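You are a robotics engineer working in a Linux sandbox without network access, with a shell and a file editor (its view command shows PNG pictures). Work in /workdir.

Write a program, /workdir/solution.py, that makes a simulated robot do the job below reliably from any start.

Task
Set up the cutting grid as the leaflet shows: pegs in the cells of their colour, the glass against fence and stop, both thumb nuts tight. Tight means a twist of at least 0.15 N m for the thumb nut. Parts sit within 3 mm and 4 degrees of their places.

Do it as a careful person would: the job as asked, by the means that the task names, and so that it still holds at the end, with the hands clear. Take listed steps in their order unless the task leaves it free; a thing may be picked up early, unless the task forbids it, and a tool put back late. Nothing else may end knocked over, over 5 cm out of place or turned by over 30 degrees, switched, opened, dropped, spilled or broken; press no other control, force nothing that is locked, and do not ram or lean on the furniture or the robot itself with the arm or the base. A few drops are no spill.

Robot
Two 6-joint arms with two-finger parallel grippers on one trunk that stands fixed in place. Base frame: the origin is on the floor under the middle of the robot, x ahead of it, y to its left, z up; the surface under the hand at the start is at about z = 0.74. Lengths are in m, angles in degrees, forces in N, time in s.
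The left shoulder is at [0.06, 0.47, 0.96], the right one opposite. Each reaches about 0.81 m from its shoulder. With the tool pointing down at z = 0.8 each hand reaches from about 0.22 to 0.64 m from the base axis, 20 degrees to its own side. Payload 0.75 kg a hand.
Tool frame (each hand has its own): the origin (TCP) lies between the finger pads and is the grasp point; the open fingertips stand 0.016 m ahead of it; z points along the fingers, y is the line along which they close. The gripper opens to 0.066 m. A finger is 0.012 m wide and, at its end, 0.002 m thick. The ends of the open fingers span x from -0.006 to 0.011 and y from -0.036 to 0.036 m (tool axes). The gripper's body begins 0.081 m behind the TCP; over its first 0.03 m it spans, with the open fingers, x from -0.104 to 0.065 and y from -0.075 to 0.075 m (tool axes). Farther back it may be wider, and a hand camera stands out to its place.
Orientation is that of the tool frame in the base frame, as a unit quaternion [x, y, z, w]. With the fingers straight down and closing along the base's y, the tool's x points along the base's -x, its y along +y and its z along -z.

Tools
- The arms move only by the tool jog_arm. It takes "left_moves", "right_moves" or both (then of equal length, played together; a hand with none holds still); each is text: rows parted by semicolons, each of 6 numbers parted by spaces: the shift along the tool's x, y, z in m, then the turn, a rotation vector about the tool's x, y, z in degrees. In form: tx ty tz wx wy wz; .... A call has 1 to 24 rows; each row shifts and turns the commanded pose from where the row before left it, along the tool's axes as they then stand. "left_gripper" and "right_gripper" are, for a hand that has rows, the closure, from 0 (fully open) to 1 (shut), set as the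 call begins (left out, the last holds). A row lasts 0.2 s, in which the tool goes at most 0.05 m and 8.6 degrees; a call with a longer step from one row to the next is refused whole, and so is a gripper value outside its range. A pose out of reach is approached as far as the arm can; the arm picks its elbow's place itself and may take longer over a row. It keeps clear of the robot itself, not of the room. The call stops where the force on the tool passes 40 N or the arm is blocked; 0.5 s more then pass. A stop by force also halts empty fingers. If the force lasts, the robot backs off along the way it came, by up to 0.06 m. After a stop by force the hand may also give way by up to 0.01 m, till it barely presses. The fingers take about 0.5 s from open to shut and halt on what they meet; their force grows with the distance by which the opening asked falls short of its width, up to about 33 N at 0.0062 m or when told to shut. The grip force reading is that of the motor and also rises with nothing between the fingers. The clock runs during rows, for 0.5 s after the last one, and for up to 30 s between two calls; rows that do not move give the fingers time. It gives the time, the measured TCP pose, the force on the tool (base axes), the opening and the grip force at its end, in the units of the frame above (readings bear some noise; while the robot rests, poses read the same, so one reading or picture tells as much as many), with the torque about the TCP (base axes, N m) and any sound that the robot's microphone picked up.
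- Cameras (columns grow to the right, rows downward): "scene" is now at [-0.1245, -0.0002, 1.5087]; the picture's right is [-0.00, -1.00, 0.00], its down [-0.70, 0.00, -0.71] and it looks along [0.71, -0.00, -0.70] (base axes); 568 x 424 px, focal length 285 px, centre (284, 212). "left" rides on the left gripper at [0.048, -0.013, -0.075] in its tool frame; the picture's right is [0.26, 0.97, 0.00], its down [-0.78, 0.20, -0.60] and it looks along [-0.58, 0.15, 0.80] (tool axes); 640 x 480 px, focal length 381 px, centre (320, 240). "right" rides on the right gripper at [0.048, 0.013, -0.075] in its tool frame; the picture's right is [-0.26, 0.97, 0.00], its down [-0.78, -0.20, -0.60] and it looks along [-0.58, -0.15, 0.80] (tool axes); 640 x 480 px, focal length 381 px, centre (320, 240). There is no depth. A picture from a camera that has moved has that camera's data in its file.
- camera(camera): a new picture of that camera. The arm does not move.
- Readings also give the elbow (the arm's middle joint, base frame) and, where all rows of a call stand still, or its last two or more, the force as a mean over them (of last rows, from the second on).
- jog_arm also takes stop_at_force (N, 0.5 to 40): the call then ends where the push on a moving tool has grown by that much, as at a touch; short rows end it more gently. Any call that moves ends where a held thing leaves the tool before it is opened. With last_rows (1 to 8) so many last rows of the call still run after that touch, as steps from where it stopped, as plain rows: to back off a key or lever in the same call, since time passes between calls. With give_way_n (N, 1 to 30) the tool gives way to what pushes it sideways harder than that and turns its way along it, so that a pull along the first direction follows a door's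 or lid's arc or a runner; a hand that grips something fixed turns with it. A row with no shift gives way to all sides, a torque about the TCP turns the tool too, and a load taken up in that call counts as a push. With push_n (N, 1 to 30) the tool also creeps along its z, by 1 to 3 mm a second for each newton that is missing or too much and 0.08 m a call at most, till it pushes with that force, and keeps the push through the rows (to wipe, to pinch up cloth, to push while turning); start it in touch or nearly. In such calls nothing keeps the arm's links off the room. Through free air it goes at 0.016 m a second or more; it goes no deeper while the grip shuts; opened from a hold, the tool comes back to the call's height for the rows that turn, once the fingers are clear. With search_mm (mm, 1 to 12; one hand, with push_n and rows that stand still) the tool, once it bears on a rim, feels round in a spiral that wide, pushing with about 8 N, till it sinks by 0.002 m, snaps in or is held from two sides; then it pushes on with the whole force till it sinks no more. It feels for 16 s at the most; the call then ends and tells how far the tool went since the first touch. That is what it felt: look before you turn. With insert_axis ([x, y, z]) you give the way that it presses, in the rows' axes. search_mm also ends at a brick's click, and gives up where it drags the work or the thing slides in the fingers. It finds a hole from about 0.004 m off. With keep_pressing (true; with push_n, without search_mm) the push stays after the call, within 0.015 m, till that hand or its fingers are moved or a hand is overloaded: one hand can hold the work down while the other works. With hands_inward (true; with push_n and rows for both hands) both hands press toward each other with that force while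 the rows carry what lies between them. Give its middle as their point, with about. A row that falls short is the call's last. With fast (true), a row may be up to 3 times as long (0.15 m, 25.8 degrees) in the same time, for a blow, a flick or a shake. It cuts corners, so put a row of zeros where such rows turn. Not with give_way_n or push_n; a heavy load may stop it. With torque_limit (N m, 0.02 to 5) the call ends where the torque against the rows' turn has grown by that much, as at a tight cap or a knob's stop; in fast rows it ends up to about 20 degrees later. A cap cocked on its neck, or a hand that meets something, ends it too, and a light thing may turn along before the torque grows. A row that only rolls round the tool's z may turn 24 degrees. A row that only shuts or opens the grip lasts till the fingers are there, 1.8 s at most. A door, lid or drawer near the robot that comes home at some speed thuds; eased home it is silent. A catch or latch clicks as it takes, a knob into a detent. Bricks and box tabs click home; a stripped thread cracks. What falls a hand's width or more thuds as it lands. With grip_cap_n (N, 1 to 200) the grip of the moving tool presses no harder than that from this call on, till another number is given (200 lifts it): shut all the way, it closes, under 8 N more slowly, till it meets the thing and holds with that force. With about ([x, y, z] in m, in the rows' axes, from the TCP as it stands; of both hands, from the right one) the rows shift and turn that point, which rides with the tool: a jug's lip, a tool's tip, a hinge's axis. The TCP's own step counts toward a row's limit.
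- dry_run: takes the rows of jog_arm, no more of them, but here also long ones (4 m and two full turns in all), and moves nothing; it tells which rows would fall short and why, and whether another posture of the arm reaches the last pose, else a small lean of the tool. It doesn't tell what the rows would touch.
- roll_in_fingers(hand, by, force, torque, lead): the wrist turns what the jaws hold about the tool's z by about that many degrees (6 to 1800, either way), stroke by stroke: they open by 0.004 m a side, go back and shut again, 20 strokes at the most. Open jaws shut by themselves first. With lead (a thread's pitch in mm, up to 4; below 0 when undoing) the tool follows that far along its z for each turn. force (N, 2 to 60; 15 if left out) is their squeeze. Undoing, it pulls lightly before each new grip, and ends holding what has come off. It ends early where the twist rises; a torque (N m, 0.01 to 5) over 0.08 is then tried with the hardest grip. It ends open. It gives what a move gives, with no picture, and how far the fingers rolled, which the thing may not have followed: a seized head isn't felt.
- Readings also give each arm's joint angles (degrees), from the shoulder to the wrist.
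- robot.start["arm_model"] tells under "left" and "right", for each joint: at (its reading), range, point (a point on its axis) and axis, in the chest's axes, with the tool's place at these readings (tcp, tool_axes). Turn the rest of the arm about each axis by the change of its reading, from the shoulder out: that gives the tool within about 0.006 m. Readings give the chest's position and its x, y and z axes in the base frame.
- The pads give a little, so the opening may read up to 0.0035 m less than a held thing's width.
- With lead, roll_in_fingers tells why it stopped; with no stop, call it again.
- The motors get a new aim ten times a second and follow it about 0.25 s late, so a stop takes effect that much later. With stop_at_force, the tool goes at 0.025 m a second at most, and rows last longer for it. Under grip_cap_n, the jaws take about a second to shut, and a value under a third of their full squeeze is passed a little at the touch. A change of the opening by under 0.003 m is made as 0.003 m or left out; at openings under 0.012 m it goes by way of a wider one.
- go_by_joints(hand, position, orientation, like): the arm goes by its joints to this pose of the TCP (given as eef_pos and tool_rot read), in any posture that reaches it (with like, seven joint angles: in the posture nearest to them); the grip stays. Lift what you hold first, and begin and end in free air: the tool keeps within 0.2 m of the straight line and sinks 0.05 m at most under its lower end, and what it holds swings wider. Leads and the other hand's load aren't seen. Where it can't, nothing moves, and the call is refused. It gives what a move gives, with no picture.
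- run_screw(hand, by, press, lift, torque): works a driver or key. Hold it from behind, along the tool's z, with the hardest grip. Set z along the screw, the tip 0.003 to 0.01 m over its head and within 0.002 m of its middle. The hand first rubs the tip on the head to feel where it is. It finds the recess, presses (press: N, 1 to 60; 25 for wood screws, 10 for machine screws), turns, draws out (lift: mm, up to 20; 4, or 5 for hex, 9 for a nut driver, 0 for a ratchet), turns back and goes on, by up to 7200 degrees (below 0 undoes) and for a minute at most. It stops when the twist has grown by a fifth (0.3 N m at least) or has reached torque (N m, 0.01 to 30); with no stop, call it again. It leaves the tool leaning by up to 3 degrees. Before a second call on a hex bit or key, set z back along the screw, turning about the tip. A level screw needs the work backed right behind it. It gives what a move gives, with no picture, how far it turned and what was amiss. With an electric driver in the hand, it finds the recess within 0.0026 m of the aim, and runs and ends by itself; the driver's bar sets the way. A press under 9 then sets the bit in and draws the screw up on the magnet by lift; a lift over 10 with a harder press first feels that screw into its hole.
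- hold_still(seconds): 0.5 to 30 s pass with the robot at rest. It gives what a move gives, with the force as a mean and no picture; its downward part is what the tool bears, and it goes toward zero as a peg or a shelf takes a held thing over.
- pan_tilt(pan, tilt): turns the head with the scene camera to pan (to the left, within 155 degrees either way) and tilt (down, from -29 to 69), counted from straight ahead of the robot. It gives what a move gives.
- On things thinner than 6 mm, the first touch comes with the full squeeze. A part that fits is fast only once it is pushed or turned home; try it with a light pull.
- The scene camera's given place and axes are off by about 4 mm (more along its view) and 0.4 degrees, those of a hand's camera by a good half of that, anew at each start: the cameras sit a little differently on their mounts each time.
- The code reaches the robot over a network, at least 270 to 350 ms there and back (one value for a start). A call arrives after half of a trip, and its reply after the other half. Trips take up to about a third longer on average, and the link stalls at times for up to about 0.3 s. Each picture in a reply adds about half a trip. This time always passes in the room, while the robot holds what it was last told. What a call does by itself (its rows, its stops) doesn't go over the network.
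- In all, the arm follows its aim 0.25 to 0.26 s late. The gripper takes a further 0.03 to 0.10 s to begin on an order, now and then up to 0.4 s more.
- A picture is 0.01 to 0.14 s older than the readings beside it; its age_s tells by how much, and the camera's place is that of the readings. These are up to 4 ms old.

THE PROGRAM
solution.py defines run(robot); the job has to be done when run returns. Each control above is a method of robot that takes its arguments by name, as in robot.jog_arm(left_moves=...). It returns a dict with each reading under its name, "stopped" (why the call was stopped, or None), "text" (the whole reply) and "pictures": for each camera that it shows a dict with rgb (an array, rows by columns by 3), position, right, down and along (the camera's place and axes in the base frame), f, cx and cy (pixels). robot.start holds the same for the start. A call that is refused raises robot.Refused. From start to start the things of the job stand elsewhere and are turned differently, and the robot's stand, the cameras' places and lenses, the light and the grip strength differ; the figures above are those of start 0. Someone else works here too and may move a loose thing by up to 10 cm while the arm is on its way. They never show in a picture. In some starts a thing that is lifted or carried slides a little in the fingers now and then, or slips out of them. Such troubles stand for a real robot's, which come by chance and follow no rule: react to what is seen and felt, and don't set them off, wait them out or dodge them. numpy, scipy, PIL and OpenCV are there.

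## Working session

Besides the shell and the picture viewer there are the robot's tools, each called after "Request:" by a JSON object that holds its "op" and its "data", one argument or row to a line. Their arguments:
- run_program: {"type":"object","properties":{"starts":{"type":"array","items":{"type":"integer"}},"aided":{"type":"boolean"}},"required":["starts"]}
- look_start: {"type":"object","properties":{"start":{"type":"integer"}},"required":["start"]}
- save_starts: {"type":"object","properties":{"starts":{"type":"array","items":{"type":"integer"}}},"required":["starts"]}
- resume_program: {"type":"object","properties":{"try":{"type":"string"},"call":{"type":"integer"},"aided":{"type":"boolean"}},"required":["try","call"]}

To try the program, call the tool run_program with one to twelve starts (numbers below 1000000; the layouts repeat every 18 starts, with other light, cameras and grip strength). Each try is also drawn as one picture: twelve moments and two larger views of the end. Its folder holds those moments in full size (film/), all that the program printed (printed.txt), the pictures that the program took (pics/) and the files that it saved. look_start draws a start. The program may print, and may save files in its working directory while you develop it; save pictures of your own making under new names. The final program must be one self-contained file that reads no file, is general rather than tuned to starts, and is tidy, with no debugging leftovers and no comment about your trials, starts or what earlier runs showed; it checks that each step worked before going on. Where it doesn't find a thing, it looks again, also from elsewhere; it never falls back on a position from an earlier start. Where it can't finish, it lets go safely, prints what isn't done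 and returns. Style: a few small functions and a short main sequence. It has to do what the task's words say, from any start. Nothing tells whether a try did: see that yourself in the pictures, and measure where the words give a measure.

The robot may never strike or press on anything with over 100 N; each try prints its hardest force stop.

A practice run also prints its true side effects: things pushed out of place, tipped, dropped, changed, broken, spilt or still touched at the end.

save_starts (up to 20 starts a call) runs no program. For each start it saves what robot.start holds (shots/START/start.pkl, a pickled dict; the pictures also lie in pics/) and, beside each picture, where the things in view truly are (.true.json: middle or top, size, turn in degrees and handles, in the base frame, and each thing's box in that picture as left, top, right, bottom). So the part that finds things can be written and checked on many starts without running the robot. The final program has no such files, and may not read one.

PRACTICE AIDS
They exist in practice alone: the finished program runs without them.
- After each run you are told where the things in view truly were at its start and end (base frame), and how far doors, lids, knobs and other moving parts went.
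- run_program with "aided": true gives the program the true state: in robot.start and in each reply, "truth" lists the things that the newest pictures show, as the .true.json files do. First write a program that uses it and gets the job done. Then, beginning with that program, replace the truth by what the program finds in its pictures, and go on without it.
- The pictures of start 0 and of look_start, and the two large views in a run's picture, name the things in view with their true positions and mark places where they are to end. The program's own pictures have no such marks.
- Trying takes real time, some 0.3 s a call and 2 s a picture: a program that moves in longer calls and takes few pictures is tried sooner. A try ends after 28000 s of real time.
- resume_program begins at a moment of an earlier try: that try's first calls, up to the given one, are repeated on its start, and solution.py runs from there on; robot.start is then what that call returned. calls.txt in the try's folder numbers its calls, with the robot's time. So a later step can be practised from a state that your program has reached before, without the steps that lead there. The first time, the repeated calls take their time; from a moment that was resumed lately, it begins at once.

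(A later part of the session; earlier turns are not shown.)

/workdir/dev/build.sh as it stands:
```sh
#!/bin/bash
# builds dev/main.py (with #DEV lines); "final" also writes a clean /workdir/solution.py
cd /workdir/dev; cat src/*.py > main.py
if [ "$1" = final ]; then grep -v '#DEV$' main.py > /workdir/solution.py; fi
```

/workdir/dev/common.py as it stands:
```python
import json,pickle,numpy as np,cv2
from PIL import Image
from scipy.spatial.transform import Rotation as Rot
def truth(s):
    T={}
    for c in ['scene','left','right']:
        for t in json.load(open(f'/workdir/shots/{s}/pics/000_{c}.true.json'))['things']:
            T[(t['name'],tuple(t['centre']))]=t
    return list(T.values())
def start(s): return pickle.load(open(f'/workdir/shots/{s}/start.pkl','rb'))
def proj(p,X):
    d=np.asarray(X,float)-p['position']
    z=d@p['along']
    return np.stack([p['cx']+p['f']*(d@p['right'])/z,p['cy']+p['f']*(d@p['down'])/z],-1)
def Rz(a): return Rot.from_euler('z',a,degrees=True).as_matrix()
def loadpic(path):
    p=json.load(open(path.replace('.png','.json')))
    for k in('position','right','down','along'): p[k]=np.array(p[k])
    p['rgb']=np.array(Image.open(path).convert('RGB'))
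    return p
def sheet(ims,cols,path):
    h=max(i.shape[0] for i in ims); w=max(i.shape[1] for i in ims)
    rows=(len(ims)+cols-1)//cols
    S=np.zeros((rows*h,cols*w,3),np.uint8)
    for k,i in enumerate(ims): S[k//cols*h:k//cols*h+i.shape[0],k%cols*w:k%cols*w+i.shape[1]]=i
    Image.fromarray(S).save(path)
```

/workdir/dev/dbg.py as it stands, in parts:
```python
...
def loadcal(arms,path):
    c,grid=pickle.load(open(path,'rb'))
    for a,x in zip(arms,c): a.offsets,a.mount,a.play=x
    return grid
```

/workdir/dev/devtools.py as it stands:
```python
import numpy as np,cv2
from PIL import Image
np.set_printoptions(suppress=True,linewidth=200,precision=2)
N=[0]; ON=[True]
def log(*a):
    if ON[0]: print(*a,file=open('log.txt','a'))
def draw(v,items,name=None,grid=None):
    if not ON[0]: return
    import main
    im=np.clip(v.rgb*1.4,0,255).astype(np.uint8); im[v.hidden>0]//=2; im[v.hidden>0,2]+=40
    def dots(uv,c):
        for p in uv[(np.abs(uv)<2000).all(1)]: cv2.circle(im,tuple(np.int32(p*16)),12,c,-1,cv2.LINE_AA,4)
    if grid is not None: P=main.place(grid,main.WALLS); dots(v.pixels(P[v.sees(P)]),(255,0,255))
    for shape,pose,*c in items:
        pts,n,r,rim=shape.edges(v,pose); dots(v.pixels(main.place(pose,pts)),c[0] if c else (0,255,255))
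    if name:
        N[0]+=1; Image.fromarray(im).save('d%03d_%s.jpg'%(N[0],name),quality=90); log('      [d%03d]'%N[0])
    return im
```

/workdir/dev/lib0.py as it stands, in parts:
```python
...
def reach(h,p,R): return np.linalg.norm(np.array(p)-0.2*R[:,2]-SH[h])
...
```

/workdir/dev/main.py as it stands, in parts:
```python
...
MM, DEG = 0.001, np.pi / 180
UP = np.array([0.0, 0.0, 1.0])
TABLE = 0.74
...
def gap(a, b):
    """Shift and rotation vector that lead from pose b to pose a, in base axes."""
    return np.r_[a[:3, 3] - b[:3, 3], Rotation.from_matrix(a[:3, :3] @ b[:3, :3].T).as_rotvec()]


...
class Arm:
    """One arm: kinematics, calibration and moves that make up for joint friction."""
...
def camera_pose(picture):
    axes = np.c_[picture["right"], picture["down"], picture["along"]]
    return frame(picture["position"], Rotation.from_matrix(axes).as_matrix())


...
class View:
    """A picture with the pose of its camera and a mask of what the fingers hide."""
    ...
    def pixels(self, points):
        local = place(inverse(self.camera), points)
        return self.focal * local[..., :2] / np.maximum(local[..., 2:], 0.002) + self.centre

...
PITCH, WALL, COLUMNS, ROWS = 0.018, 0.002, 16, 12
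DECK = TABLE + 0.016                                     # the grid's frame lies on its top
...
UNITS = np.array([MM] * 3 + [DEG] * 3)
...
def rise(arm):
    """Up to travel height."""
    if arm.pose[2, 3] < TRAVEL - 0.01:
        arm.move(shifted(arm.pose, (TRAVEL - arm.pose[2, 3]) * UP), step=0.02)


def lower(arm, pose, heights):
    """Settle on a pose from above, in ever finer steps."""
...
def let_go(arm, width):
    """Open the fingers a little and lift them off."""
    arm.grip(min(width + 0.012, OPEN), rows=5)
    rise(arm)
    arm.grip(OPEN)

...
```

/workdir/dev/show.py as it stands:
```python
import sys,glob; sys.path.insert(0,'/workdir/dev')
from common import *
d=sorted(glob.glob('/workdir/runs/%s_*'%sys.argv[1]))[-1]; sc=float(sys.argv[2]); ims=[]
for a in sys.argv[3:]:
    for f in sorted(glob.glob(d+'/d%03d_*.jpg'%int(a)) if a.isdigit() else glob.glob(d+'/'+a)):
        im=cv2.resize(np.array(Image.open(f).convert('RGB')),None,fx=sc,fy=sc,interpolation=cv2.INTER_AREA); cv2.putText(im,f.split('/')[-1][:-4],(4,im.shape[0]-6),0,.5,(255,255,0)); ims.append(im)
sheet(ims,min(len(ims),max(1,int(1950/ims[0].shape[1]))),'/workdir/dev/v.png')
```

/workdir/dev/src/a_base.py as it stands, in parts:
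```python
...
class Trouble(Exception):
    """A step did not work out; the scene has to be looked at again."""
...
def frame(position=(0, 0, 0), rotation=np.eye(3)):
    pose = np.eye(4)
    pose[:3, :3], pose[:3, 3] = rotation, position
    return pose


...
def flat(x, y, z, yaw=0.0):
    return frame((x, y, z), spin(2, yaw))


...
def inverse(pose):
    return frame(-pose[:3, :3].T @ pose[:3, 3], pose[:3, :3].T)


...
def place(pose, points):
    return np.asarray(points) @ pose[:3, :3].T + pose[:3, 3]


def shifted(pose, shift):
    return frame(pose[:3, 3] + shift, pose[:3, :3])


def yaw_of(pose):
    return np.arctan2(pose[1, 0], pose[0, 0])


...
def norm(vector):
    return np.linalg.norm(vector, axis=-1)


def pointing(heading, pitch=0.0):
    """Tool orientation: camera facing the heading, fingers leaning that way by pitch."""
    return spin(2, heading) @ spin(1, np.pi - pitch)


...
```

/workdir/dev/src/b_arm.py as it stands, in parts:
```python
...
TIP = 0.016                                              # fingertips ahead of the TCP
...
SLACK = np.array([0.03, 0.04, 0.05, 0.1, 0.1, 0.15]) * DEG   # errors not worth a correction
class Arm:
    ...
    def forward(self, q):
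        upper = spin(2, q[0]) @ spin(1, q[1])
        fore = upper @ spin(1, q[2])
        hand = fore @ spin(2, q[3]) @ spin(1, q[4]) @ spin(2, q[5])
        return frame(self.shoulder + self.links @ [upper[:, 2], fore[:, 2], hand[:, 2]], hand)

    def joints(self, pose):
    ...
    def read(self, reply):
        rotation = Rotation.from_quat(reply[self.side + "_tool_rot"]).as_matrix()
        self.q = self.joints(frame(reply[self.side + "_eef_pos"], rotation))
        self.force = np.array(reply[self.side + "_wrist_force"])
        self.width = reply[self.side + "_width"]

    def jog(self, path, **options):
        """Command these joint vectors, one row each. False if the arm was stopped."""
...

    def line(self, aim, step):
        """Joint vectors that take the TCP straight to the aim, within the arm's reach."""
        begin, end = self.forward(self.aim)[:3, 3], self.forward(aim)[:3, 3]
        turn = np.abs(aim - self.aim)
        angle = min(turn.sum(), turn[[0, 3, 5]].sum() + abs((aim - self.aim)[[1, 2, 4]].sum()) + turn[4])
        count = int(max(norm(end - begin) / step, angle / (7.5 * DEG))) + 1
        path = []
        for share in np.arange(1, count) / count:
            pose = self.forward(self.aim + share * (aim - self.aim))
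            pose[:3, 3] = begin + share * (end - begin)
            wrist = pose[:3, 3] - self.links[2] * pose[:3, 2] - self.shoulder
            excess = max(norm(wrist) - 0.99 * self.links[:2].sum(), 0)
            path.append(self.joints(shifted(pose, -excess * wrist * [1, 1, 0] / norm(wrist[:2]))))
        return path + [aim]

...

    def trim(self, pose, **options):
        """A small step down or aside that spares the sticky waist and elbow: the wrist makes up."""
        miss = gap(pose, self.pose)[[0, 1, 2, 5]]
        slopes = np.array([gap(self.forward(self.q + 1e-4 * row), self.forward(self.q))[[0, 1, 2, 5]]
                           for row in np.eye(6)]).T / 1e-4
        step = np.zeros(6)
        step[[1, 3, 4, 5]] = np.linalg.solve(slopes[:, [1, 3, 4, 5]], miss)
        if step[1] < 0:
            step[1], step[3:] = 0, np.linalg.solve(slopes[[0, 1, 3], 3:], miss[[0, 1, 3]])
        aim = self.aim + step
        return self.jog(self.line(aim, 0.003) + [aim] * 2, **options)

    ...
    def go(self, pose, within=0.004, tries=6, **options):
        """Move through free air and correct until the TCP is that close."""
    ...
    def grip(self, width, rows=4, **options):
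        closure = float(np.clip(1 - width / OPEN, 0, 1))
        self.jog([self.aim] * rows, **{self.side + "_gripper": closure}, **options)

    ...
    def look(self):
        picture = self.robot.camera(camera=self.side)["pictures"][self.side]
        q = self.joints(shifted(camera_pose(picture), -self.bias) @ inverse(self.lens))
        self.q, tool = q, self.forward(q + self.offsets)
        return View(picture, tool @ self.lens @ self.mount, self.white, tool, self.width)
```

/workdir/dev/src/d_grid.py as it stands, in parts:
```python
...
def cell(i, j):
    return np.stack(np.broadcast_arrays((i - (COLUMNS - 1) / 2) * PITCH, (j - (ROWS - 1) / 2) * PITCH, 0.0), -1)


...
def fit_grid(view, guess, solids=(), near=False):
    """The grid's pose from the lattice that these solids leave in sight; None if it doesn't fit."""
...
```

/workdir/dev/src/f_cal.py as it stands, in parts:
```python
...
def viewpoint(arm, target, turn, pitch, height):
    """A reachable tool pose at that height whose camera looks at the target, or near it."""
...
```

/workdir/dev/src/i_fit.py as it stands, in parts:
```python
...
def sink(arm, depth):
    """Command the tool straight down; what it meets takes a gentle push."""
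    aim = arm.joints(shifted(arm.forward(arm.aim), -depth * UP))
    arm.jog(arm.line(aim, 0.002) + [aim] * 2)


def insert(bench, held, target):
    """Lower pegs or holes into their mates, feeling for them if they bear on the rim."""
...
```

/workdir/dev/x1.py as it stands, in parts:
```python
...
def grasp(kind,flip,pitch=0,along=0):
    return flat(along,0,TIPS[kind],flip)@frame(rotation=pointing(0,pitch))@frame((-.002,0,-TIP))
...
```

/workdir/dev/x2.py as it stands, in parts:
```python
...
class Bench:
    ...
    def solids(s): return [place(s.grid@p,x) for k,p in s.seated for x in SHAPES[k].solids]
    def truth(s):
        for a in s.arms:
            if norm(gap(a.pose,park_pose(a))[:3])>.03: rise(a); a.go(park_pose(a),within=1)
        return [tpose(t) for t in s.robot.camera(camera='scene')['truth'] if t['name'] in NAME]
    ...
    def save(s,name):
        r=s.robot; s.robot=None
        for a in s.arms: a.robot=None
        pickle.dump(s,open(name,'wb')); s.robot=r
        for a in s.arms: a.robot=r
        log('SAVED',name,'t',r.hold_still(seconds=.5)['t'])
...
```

```bash
cd /workdir && grep -v '^      \[d' runs/021_start4/log.txt | cut -c1-200; ls runs/021_start4/*.jpg | xargs -n1 basename | tr '\n' ' '
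```

```text
===== stop
elbows 62.909511425163984 38.93930930373155
  locate stop 0.98 0.89 [-3.7  -5.05 -0.02  0.   -0.   -0.8 ]
  locate stop 1.0 0.82 [ 0.87 -0.26 -0.01  0.    0.   -0.39]
  at grasp [ 1.28  0.01  0.97 -0.3  -0.45 -0.04] [-1.5  0.4  3.4]
  gripped stop 0.0171 [ 0.5   2.17 -0.02 -0.01  0.    2.81] bias [ 0.75 -0.04  1.42 -0.03 -2.85  0.23]
  in hand stop 0.0171 free 0.7 [ 0.17  0.19 -0.93 -0.03  0.25 -0.04]  tight 0.56 [ 0.16  0.07 -0.01 -0.    0.01  0.07]
  in hand stop 0.0171 free 0.63 [ 2.13  0.53 -0.7  -0.11 -5.31  0.09] SLID tight 0.53 [ 2.48  0.55 -0.67 -0.08 -5.3  -0.24]
   grid fit 116 117 misfit 0.0 [-0.4  0.3 -0.   0.   0.1 -0. ]
  wide miss [ 2.48  0.8  33.38 -0.04 -5.41 -0.47] [-10.2  14.2   0.1]
  in hand stop 0.0171 free 0.57 [ 1.56  0.4  -2.93 -0.08 -3.25  0.03] SLID tight 0.63 [ 1.91  0.45 -2.89 -0.08 -3.24 -0.06]
   grid fit 117 118 misfit 0.0 [-0.  -0.3 -0.1 -0.  -0.   0. ]
  hover miss [ 1.43 -1.82  1.45 -0.11  1.81  0.26] [ 6.9 -9.2  1.6]
  in hand stop 0.0171 free 0.52 [ 2.08  0.44 -3.02 -0.04 -4.27 -0.07] SLID tight 0.56 [ 2.33  0.51 -2.99 -0.02 -4.24 -0.27]
   grid fit 111 112 misfit 0.0 [-0.   0.1 -0.1  0.  -0.  -0. ]
  low miss [-1.37  1.22  3.32  0.57  1.84 -0.28] [-13.8  17.7   0.6]
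  in hand stop 0.0171 free 0.65 [ 2.62  0.46 -2.23  0.01 -5.59 -0.27] SLID tight 0.56 [ 2.92  0.49 -2.2   0.03 -5.56 -0.44]
   grid fit 125 125 misfit 0.0 [-0.1 -0.2  0.2 -0.   0.   0. ]
  low miss [-0.37  1.01  0.01  0.42  0.3  -0.39] [ 3.8 -4.1  0.2]
  in hand stop 0.0171 free 0.61 [ 2.79  0.48 -1.78  0.1  -5.96 -0.36] SLID tight 0.58 [ 3.18  0.54 -1.73  0.11 -5.94 -0.54]
   grid fit 112 113 misfit 0.0 [ 0.3  0.  -0.   0.  -0.  -0. ]
  low miss [-0.79  0.32  0.46  0.31  0.12 -0.37] [-7.1  7.5  0.6]
  sink 10.9 0.1 [-10.1  13.1   1.4]
  in hand stop 0.0171 free 0.57 [ 2.26  0.44 -2.84  0.06 -4.67 -0.27] SLID tight 0.55 [ 2.53  0.48 -2.81  0.07 -4.62 -0.39]
   grid fit 108 109 misfit 0.0 [-0.3  0.   0.  -0.   0.   0. ]
  pushed miss [-0.06 -0.2   9.51  0.19  1.14  0.23] [-10.1  13.1   1.4]
  FEEL [  2.4   -0.42 -15.34  -0.95  -1.01   0.99] [ 7.7 -9.1  4.3] stopped in row 3 (left hand): it sank and bears again, or is held from two sides; the commanded pose is now the measured one []
   reset [ 0.   -0.    0.09  0.    0.11  0.  ] [-0.8  0.1  7.6]
  in hand stop 0.0171 free 0.7 [  3.2    0.31   4.02  -0.02 -12.62  -0.38] SLID tight 0.4 [  3.5    0.39   4.09  -0.01 -12.62  -0.45]
   grid fit 112 113 misfit 0.0 [ 0.7 -1.8 -0.1  0.   0.  -0. ]
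  pushed miss [ 3.37  0.97  0.77 -0.59 -7.97  1.27] [-0.8  0.1  7.6]
===== fence
elbows 98.22954223179981 44.49937391669113
  locate fence 0.53 0.63 [-1.77 -4.49 -0.02 -0.    0.   -1.58]
  locate fence 0.99 0.87 [ 1.25 -0.53  0.05  0.    0.    0.22]
  at grasp [-1.83  0.57 -1.17  0.31  0.53  0.04] [-3.6  2.3  3.5]
  gripped fence 0.0171 [-0.5   1.02  0.02 -0.01 -0.02  0.38] bias [ 0.81  0.96  3.87 -0.15 -0.34  0.12]
  in hand fence 0.0171 free 0.98 [ 0.29  0.54  2.27 -0.02  0.1   0.15] SLID tight 0.64 [ 0.22  0.65  2.27 -0.02  0.09 -0.08]
  in hand fence 0.0171 free 0.79 [ 2.32  0.61  2.25 -0.06  0.57 -0.06] SLID tight 0.57 [ 2.12  0.46  2.22 -0.05  0.55  0.1 ]
   grid fit 328 331 misfit 0.0 [ 0.5  0.   0.4 -0.1 -0.1  0. ]
  wide miss [ 2.39  0.8  32.66  0.07  0.4   0.6 ] [-10.5  17.    0.5]
  in hand fence 0.0171 free 0.72 [ 1.95  0.5   2.33 -0.05  0.93  0.01] SLID tight 0.65 [ 3.43  0.36  2.23 -0.03  0.92  0.13]
   grid fit 251 257 misfit 0.0 [-0.1 -0.  -0.   0.  -0.  -0. ]
  hover miss [-1.02 -1.75 11.01 -0.36  1.05  0.17] [ 1.9 -3.2  3.5]
  in hand fence 0.0171 free 0.82 [ 2.43  0.61  2.59 -0.08  0.46  0.01] SLID tight 0.48 [ 2.22  0.39  2.55 -0.07  0.46  0.26]
   grid fit 181 186 misfit 0.0 [ 0.2 -0.2 -0.2 -0.   0.  -0. ]
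  low miss [-1.05  0.09  3.29 -0.07  0.34  0.2 ] [1.  0.6 6.7]
  in hand fence 0.0171 free 0.85 [ 2.54  0.61  2.73 -0.14  0.49  0.05] SLID tight 0.5 [ 2.34  0.18  2.7  -0.12  0.49  0.6 ]
   grid fit 178 183 misfit 0.0 [-0.2  0.  -0.1 -0.  -0.  -0. ]
  low miss [-1.04 -0.01  3.47 -0.11  0.37  0.33] [-4.9  7.9  5.2]
  in hand fence 0.0171 free 0.78 [ 2.51  0.61  2.86 -0.18  0.6   0.11] SLID tight 0.6 [ 2.29  0.56  2.86 -0.18  0.6   0.09]
   grid fit 208 213 misfit 0.0 [ 0.4 -0.   0.   0.   0.   0. ]
  low miss [-1.11  0.42  3.59 -0.06  0.33 -0.28] [-10.   14.5   5.7]
  sink 13.7 0.1 [-0.4  1.1 12.1]
  sink 13.6 0.1 [-2.4  3.6 15.5]
  sink 13.5 0.7 [-4.9  7.3 16.4]
  sink 12.9 3.7 [-1.9  1.1 16.4]
  sink 9.2 5.3 [ 2.2 -3.1 14.2]
  in hand fence 0.0171 free 0.65 [ 4.54  0.39 12.25 -0.24  0.37  0.07] SLID tight 0.43 [ 4.3   0.24 12.22 -0.24  0.35  0.41]
   grid fit 131 133 misfit 0.0 [ 0.1 -0.1  0.2 -0.  -0.  -0. ]
  pushed miss [-1.38 -1.15 13.   -0.52  0.45 -0.2 ] [ 2.2 -3.1 14.2]
  FEEL [ 2.02  1.37 -1.45  0.05 -0.47  0.51] [ 15.1 -18.    8.8] None []
   reset [-0.1   0.   -0.   -0.    0.    0.16] [-0.1  0.7  7. ]
  in hand fence 0.0157 free 0.84 [ 2.66  0.04 14.42 -0.24  0.8   0.17] SLID tight 0.59 [ 2.47 -0.53 14.36 -0.22  0.85  0.9 ]
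   grid fit 124 140 misfit 0.0 [-8.3  6.1 -0.2  0.   0.   1.3]
  pushed miss [ -6.5  -14.26  13.56  -1.11   1.02  -0.41] [-0.1  0.7  7. ]
  FEEL [-4.04 -0.74  0.43 -0.08 -0.45 -0.44] [-0.5  5.   9.4] None []
   reset [ 0.1  -0.1  -0.1   0.   -0.   -0.16] [-0.5  1.1  8. ]
d001_loc_stop.jpg d002_loc_stop.jpg d003_grip_stop.jpg d004_wide_stop.jpg d005_hover_stop.jpg d006_low_stop.jpg d007_low_stop.jpg d008_low_stop.jpg d009_pushed_stop.jpg d010_pushed_stop.jpg d011_loc_fence.jpg d012_loc_fence.jpg d013_grip_fence.jpg d014_wide_fence.jpg d015_hover_fence.jpg d016_low_fence.jpg d017_low_fence.jpg d018_low_fence.jpg d019_pushed_fence.jpg d020_pushed_fence.jpg 
```

```bash
cd /workdir/dev && python show.py 021 0.75 2 3 4 8 12 13 14 18
```

```text
(no output)
```

View /workdir/dev/v.png

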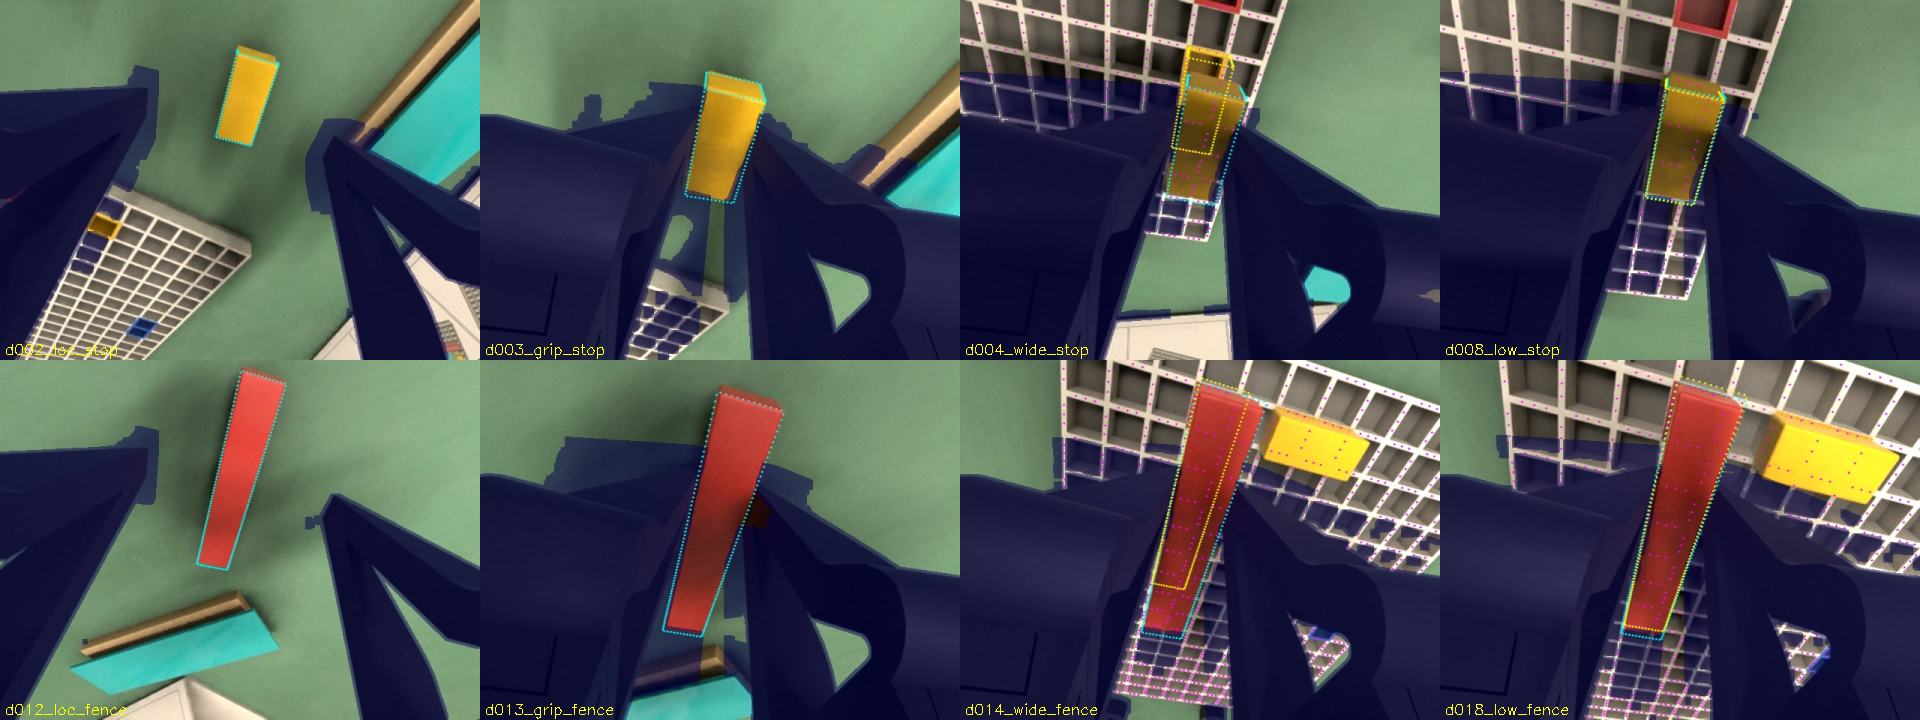

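```bash
cd /workdir/dev && python - <<'E'
s=open('src/b_arm.py').read()
old=s[s.index("    def line(self"):s.index("    def trim(self")]
new='''    def line(self, first, last, step):
        """Joint vectors that take the TCP straight from first to last, within the arm's reach."""
        begin, end = self.forward(first)[:3, 3], self.forward(last)[:3, 3]
        turn = np.abs(last - first)
        angle = min(turn.sum(), turn[[0, 3, 5]].sum() + abs((last - first)[[1, 2, 4]].sum()) + turn[4])
        count = int(max(norm(end - begin) / step, angle / (7.5 * DEG))) + 1
        path = []
        for share in np.arange(1, count) / count:
            pose = self.forward(first + share * (last - first))
            pose[:3, 3] = begin + share * (end - begin)
            wrist = pose[:3, 3] - self.links[2] * pose[:3, 2] - self.shoulder
            excess = max(norm(wrist) - 0.99 * self.links[:2].sum(), 0)
            path.append(self.joints(shifted(pose, -excess * wrist * [1, 1, 0] / norm(wrist[:2]))))
        return path + [last]

    def move(self, pose, step=0.035, **options):
        """One straight move, each joint commanded as far ahead as its friction needs."""
        before, goal = self.q, self.joints(pose) - self.offsets
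        way, lag = goal - before, self.aim - before
        low, high = self.play + np.outer([0.12, -0.12], self.play[1] - self.play[0])
        lead = np.where(way > 0, np.maximum(high, lag), np.minimum(low, lag))
        lead = np.where(np.abs(way) > 1.5 * DEG, np.where(way > 0, self.play[1], self.play[0]), lead)
        first, aim = (np.where(np.abs(way) > SLACK, q + lead, self.aim) for q in (before, goal))
        if not self.jog(self.line(self.aim, first, 0.03) + self.line(first, aim, step) + [aim] * 2, **options):
            return False
        for j in (1, 2):
            if abs(way[j]) > 1.5 * DEG and abs(self.q[j] - goal[j]) < 1.2 * DEG:
                self.play[int(way[j] > 0), j] += 0.7 * (goal[j] - self.q[j])
        return True

'''
s=s.replace(old,new).replace("self.line(aim, 0.003)","self.line(self.aim, aim, 0.003)")
open('src/b_arm.py','w').write(s)
s=open('src/i_fit.py').read()
s=s.replace("arm.line(aim, 0.002)","arm.line(arm.aim, aim, 0.002)")
open('src/i_fit.py','w').write(s)
E
cat > src/h_drag.py <<'E'
# ---------------------------------------------------------------- sliding the grid

def measure_grid(bench, arm, target):
    """Look at a point of the grid from above and update the grid's pose."""
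    rise(arm)
    arm.go(viewpoint(arm, place(bench.grid, target), 0, 0, TABLE + 0.14), within=1)
    view = arm.look()
    grid = fit_grid(view, bench.grid, bench.solids())
    draw(view, [], 'grid', grid)  #DEV
    if grid is None:
        raise Trouble("the grid is not where it was seen")
    bench.grid = grid
    return view


def wall_grasp(i, j, turn):
    """Tool pose in the grid's frame that takes two opposite walls of a cell."""
    return frame(cell(i, j) - 0.006 * UP, pointing(turn)) @ frame((-0.001, 0, -TIP))


def slide_grid(bench, arm, grasp, shift):
    """Take the grid by its walls and slide it over the table."""
    measure_grid(bench, arm, grasp[:3, 3] * [1, 1, 0])
    arm.grip(0.034)
    arm.go(shifted(bench.grid @ grasp, 0.035 * UP))
    grid = fit_grid(arm.look(), bench.grid, bench.solids(), near=True)
    if grid is None:
        raise Trouble("the grid is not where it was seen")
    lower(arm, grid @ grasp, (0.02, 0.011, 0.008))
    log('  over cell', gap(arm.pose, grid @ grasp) / UNITS, arm.force)  #DEV
    sink(arm, gap(arm.pose, grid @ grasp)[2])
    log('  in cell', gap(arm.pose, grid @ grasp) / UNITS, arm.force)  #DEV
    arm.grip(0, rows=6)
    log('  walls', arm.width, gap(arm.pose, grid @ grasp) / UNITS, arm.force); draw(arm.look(), [], 'walls', grid)  #DEV
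    if abs(arm.width - PITCH - WALL) < 0.003:
        before = arm.pose
        arm.move(shifted(before, shift), step=0.008)
        log('  slid', arm.width, gap(arm.pose, shifted(before, shift)) / UNITS, arm.force)  #DEV
        moved = arm.pose @ inverse(before) @ grid
        bench.grid = flat(*moved[:2, 3], DECK, yaw_of(moved))
    let_go(arm, 0.02)
    measure_grid(bench, arm, np.zeros(3))

E
./build.sh; cd ..; cat > solution.py <<'E'
import sys; sys.path.insert(0,'/workdir/dev')
from x2 import *
def run(robot):
    b=Bench(robot,'/workdir/dev/cal4.pkl'); L,R=b.arms
    slide_grid(b,L,wall_grasp(1,2,0),np.array([-.06,.05,0])); log(b.grid[:3,3]/MM,yaw_of(b.grid)/DEG)
    b.truth(); b.save('s1.pkl')
    slide_grid(b,R,wall_grasp(13,4,np.pi),np.array([.12,.0,0])); log(b.grid[:3,3]/MM,yaw_of(b.grid)/DEG)
    b.truth()
E
```

```text
(no output)
```

Request:
{"op": "run_program", "data": {
  "starts": [4],
  "aided": true
}}

```text
start 4: the program ran to its end; ended at 93 s after 43 calls; force stops 0; side effects: none; picture: runs/022_start4/film.png
truly, at the start (base frame, m): waffle cutting grid middle [0.402, -0.096, 0.748], turned -94.0 degrees; squaring fence middle [0.443, 0.325, 0.752], turned 139.0 degrees; glass stop middle [0.46, 0.143, 0.753], turned -167.0 degrees; bar foot middle [0.37, 0.182, 0.757], turned -91.0 degrees; bar foot middle [0.31, -0.416, 0.757], turned -27.0 degrees; long teal glass strip middle [0.556, 0.21, 0.759], turned -90.0 degrees; guide bar middle [0.54, -0.361, 0.747], turned 28.0 degrees; thumb nut middle [0.433, -0.283, 0.748], turned -176.0 degrees; thumb nut middle [0.326, -0.297, 0.748], turned 140.0 degrees; strip rest middle [0.556, 0.21, 0.749], turned -90.0 degrees
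truly, at the end (base frame, m): waffle cutting grid middle [0.518, -0.095, 0.748], turned -94.0 degrees; squaring fence middle [0.443, 0.325, 0.752], turned 139.0 degrees; glass stop middle [0.46, 0.143, 0.753], turned -167.0 degrees; bar foot middle [0.37, 0.182, 0.757], turned -91.0 degrees; bar foot middle [0.31, -0.416, 0.757], turned -27.0 degrees; long teal glass strip middle [0.556, 0.21, 0.759], turned -90.0 degrees; guide bar middle [0.54, -0.361, 0.747], turned 28.0 degrees; thumb nut middle [0.433, -0.283, 0.748], turned -176.0 degrees; thumb nut middle [0.326, -0.297, 0.748], turned 140.0 degrees
```

```bash
cd /workdir && cat > dev/lg <<'E'
#!/bin/bash
# lg RUN [start]: print the dev log
grep -v '^      \[d' /workdir/runs/$1_start${2:-*}/log.txt | cut -c1-${W:-180}
E
chmod +x dev/lg; dev/lg 022
```

```text
   grid fit 1135 1163 misfit 0.0 [-0.5  0.  -0.2 -0.  -0.  -0. ]
   grid fit 624 649 misfit 0.0 [ 0.5 -0.3  0.1 -0.   0.  -0. ]
  over cell [ 0.51 -0.47  8.88 -0.2  -0.09 -0.11] [ 2.  -3.1  3.3]
  in cell [ 0.51 -0.27  6.79 -0.2  -0.09  0.05] [-2.7  3.5 16.9]
  walls 0.0 [-0.64 -2.96  6.71 -0.69 -0.25  0.05] [-0.1 -1.8 14.7]
   grid fit 934 958 misfit 0.0 [ 2.8 -2.3  0.4 -0.   0.  -0.7]
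[ 398.23 -102.33  756.23] -96.01896258922837
SAVED s1.pkl t 52.3
   grid fit 955 955 misfit 0.0 [-0.3 -0.2 -0.3  0.  -0.  -0. ]
   grid fit 579 580 misfit 0.0 [ 0.3 -0.   0.2 -0.1  0.1 -0. ]
  over cell [ 0.86  0.83  7.82  0.13 -0.11 -0.05] [2.9 2.6 4.3]
  in cell [ 0.62  0.62  0.74  0.2  -0.05 -0.23] [0.3 2.1 5.5]
  walls 0.0203 [ 0.41  0.66  0.45  0.29  0.03 -0.39] [-0.3  1.   7.2]
  slid 0.0203 [-3.06  2.99  0.54 -0.26 -0.15  0.78] [-16.9  -8.4   5.6]
   grid fit 872 876 misfit 0.0 [-2.7 -1.8  0.6 -0.  -0.   0.4]
[ 511.17 -100.95  756.58] -94.89412531017915
```

```bash
cd /workdir/dev && ls ../runs/022_start4/pics/*.png | xargs -n1 basename | tr '\n' ' '; cat > t15.py <<'E'
from common import *
from dbg import *
import glob
class Fake: start=start(4)
arms={s:Arm(Fake,s) for s in('left','right')}; loadcal(arms.values(),'cal4.pkl')
ims=[]
for side,w in(('left',0),('right',.0203)):
    a=arms[side]; f=sorted(glob.glob('/workdir/runs/022_start4/pics/*_%s.png'%side))[3]; p=loadpic(f)
    q=a.joints(shifted(camera_pose(p),-a.bias)@inverse(a.lens)); tool=a.forward(q+a.offsets); v=View(p,tool@a.lens@a.mount,a.white,tool,w)
    im=(255*(p['rgb']/255.)**.55).astype(np.uint8); c=v.pixels(place(tool,[0,0,TIP])).astype(int); lo=np.maximum(c-[120,80],0); S=4
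    im=cv2.resize(im[lo[1]:lo[1]+200,lo[0]:lo[0]+240],None,fx=S,fy=S,interpolation=cv2.INTER_CUBIC)
    for sg in(1,-1):
      for x in(-6,0,6):
        for z in(16,10,0):
          u=(v.pixels(place(tool,[x*MM,sg*w/2,z*MM]))-lo+.5)*S; cv2.circle(im,tuple(np.int32(u)),3,{16:(255,0,0),10:(0,255,0),0:(0,255,255)}[z],-1)
    ims.append(im)
sheet(ims,2,'v.png')
E
python t15.py
```

```text
000_left.png 000_right.png 000_scene.png 010_left.png 014_left.png 021_left.png 028_left.png 031_scene.png 035_right.png 039_right.png 046_right.png 054_right.png 057_scene.png 
```

View /workdir/dev/v.png

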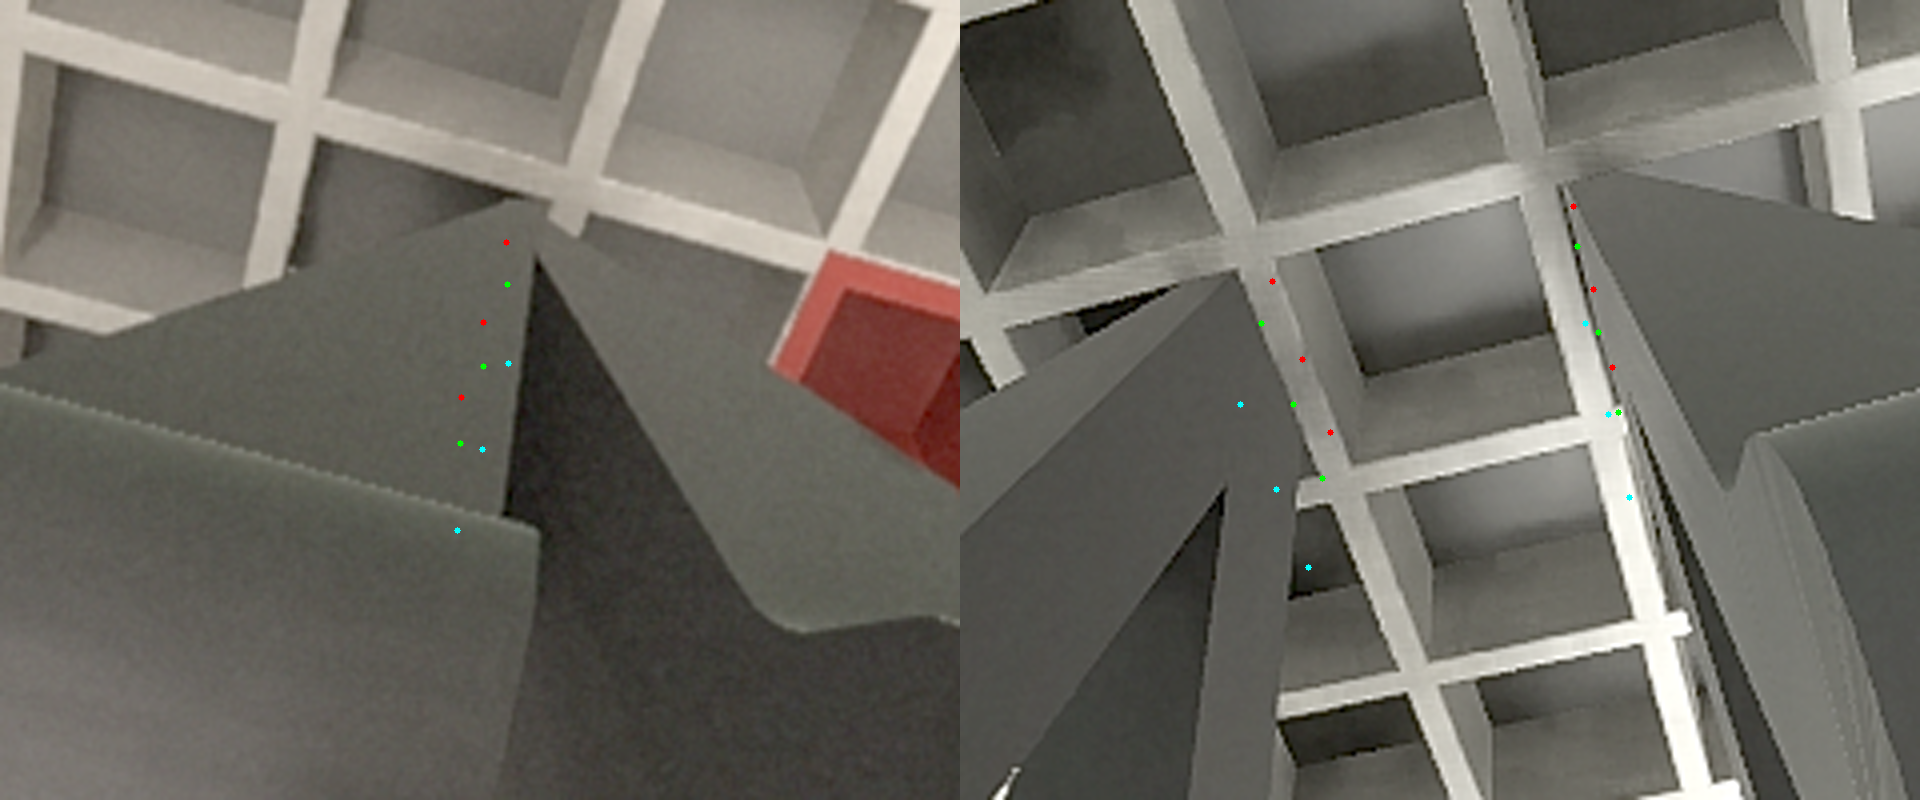

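```bash
cd /workdir && grep -E "vs plan|at grasp|width" runs/0{15,16,20}_start4/printed.txt | cut -c1-140; cat > dev/t16.py <<'E'
from common import *
from dbg import *
import glob
class Fake: start=start(4)
arms={s:Arm(Fake,s) for s in('left','right')}; loadcal(arms.values(),'cal4.pkl')
ims=[]; a=arms['left']; fs=sorted(glob.glob('/workdir/runs/021_start4/pics/*_left.png')); print([f[-12:-9] for f in fs])
for k in(3,4,7,14,15,18):
    p=loadpic(fs[k]); w=.018
    q=a.joints(shifted(camera_pose(p),-a.bias)@inverse(a.lens)); tool=a.forward(q+a.offsets); v=View(p,tool@a.lens@a.mount,a.white,tool,w)
    im=(255*(p['rgb']/255.)**.6).astype(np.uint8); lo=np.array([250,20]); S=2
    im=cv2.resize(im[lo[1]:lo[1]+400,lo[0]:lo[0]+200],None,fx=S,fy=S,interpolation=cv2.INTER_CUBIC)
    for sg in(1,-1):
      for x in(range(-20,21,10) if k<10 else range(-60,41,10)):
          u=(v.pixels(place(tool,[x*MM,sg*w/2,(3.5 if k<10 else 5)*MM]))-lo+.5)*S; cv2.circle(im,tuple(np.int32(u)),2,(0,255,255),-1)
    ims.append(im[:,40:360])
sheet(ims,6,'v.png')
E
cd dev; python t16.py
```

```text
runs/015_start4/printed.txt: at grasp [-1.93  1.04 -1.19  0.43  0.16 -0.02] [-4.2  3.6  4.3]
runs/015_start4/printed.txt: width 0.0 [-0.74  0.71 -1.48  0.47 -0.15  0.45]
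runs/015_start4/printed.txt:  vs plan [ 1.82  1.07  1.7  -0.28 -0.32 -0.52]
runs/015_start4/printed.txt: at grasp [ 0.32  0.04  0.27  0.22 -0.39  0.17] [-0.4 -1.   4.5]
runs/015_start4/printed.txt: width 0.0171 [ 0.63  0.53  0.07  0.22 -0.4   0.06]
runs/015_start4/printed.txt:  vs plan [-6.98 -1.2  -5.33  1.41 -0.74  0.54]
runs/016_start4/printed.txt: at grasp [ 0.04 -0.12 -0.65 -0.12 -0.   -0.07] [-0.5  1.   4.7]
runs/016_start4/printed.txt: width 0.0171 [-0.26 -0.02 -1.05 -0.03 -0.07 -0.07]
runs/016_start4/printed.txt:  vs plan [ 0.57  0.15  1.1  -0.02  0.15 -0.33]
runs/016_start4/printed.txt: at grasp [-1.08  0.92 -0.89  0.28  0.8   0.09] [-1.4  0.   4.2]
runs/016_start4/printed.txt: width 0.0171 [-1.09  0.42 -1.08  0.14  0.73  0.09]
runs/016_start4/printed.txt:  vs plan [-2.96 -0.5   1.03 -0.36  0.32 -0.04]
runs/016_start4/printed.txt: at grasp [-0.44 -0.24 -0.28 -0.1  -0.13 -0.1 ] [ 2.7 -0.1  4.9]
runs/016_start4/printed.txt: width 0.0212 [-0.94 -0.28 -0.55 -0.06 -0.02 -0.1 ]
runs/016_start4/printed.txt:  vs plan [ 0.61 -1.06  0.51  0.18  0.07  0.33]
runs/020_start4/printed.txt: at grasp [ 0.36 -0.12  0.45 -0.12 -0.02 -0.07] [ 0.7 -2.   2.9]
runs/020_start4/printed.txt: width 0.0171 [ 0.06 -0.11 -0.06 -0.14  0.14 -0.07]
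runs/020_start4/printed.txt:  vs plan [ 0.21  0.09  0.32  0.17  0.22 -0.4 ]
runs/020_start4/printed.txt: at grasp [-0.88 -0.54 -0.18 -0.09  0.06 -0.02] [-2.  -0.6  4.1]
runs/020_start4/printed.txt: width 0.0171 [-0.68 -0.15 -0.59  0.06  0.13 -0.02]
runs/020_start4/printed.txt:  vs plan [-1.83 -0.22  0.79  0.02 -0.02  0.47]
['000', '012', '014', '023', '026', '030', '033', '037', '039', '042', '045', '049', '060', '062', '071', '074', '078', '081', '085', '087', '089', '098', '102']
```

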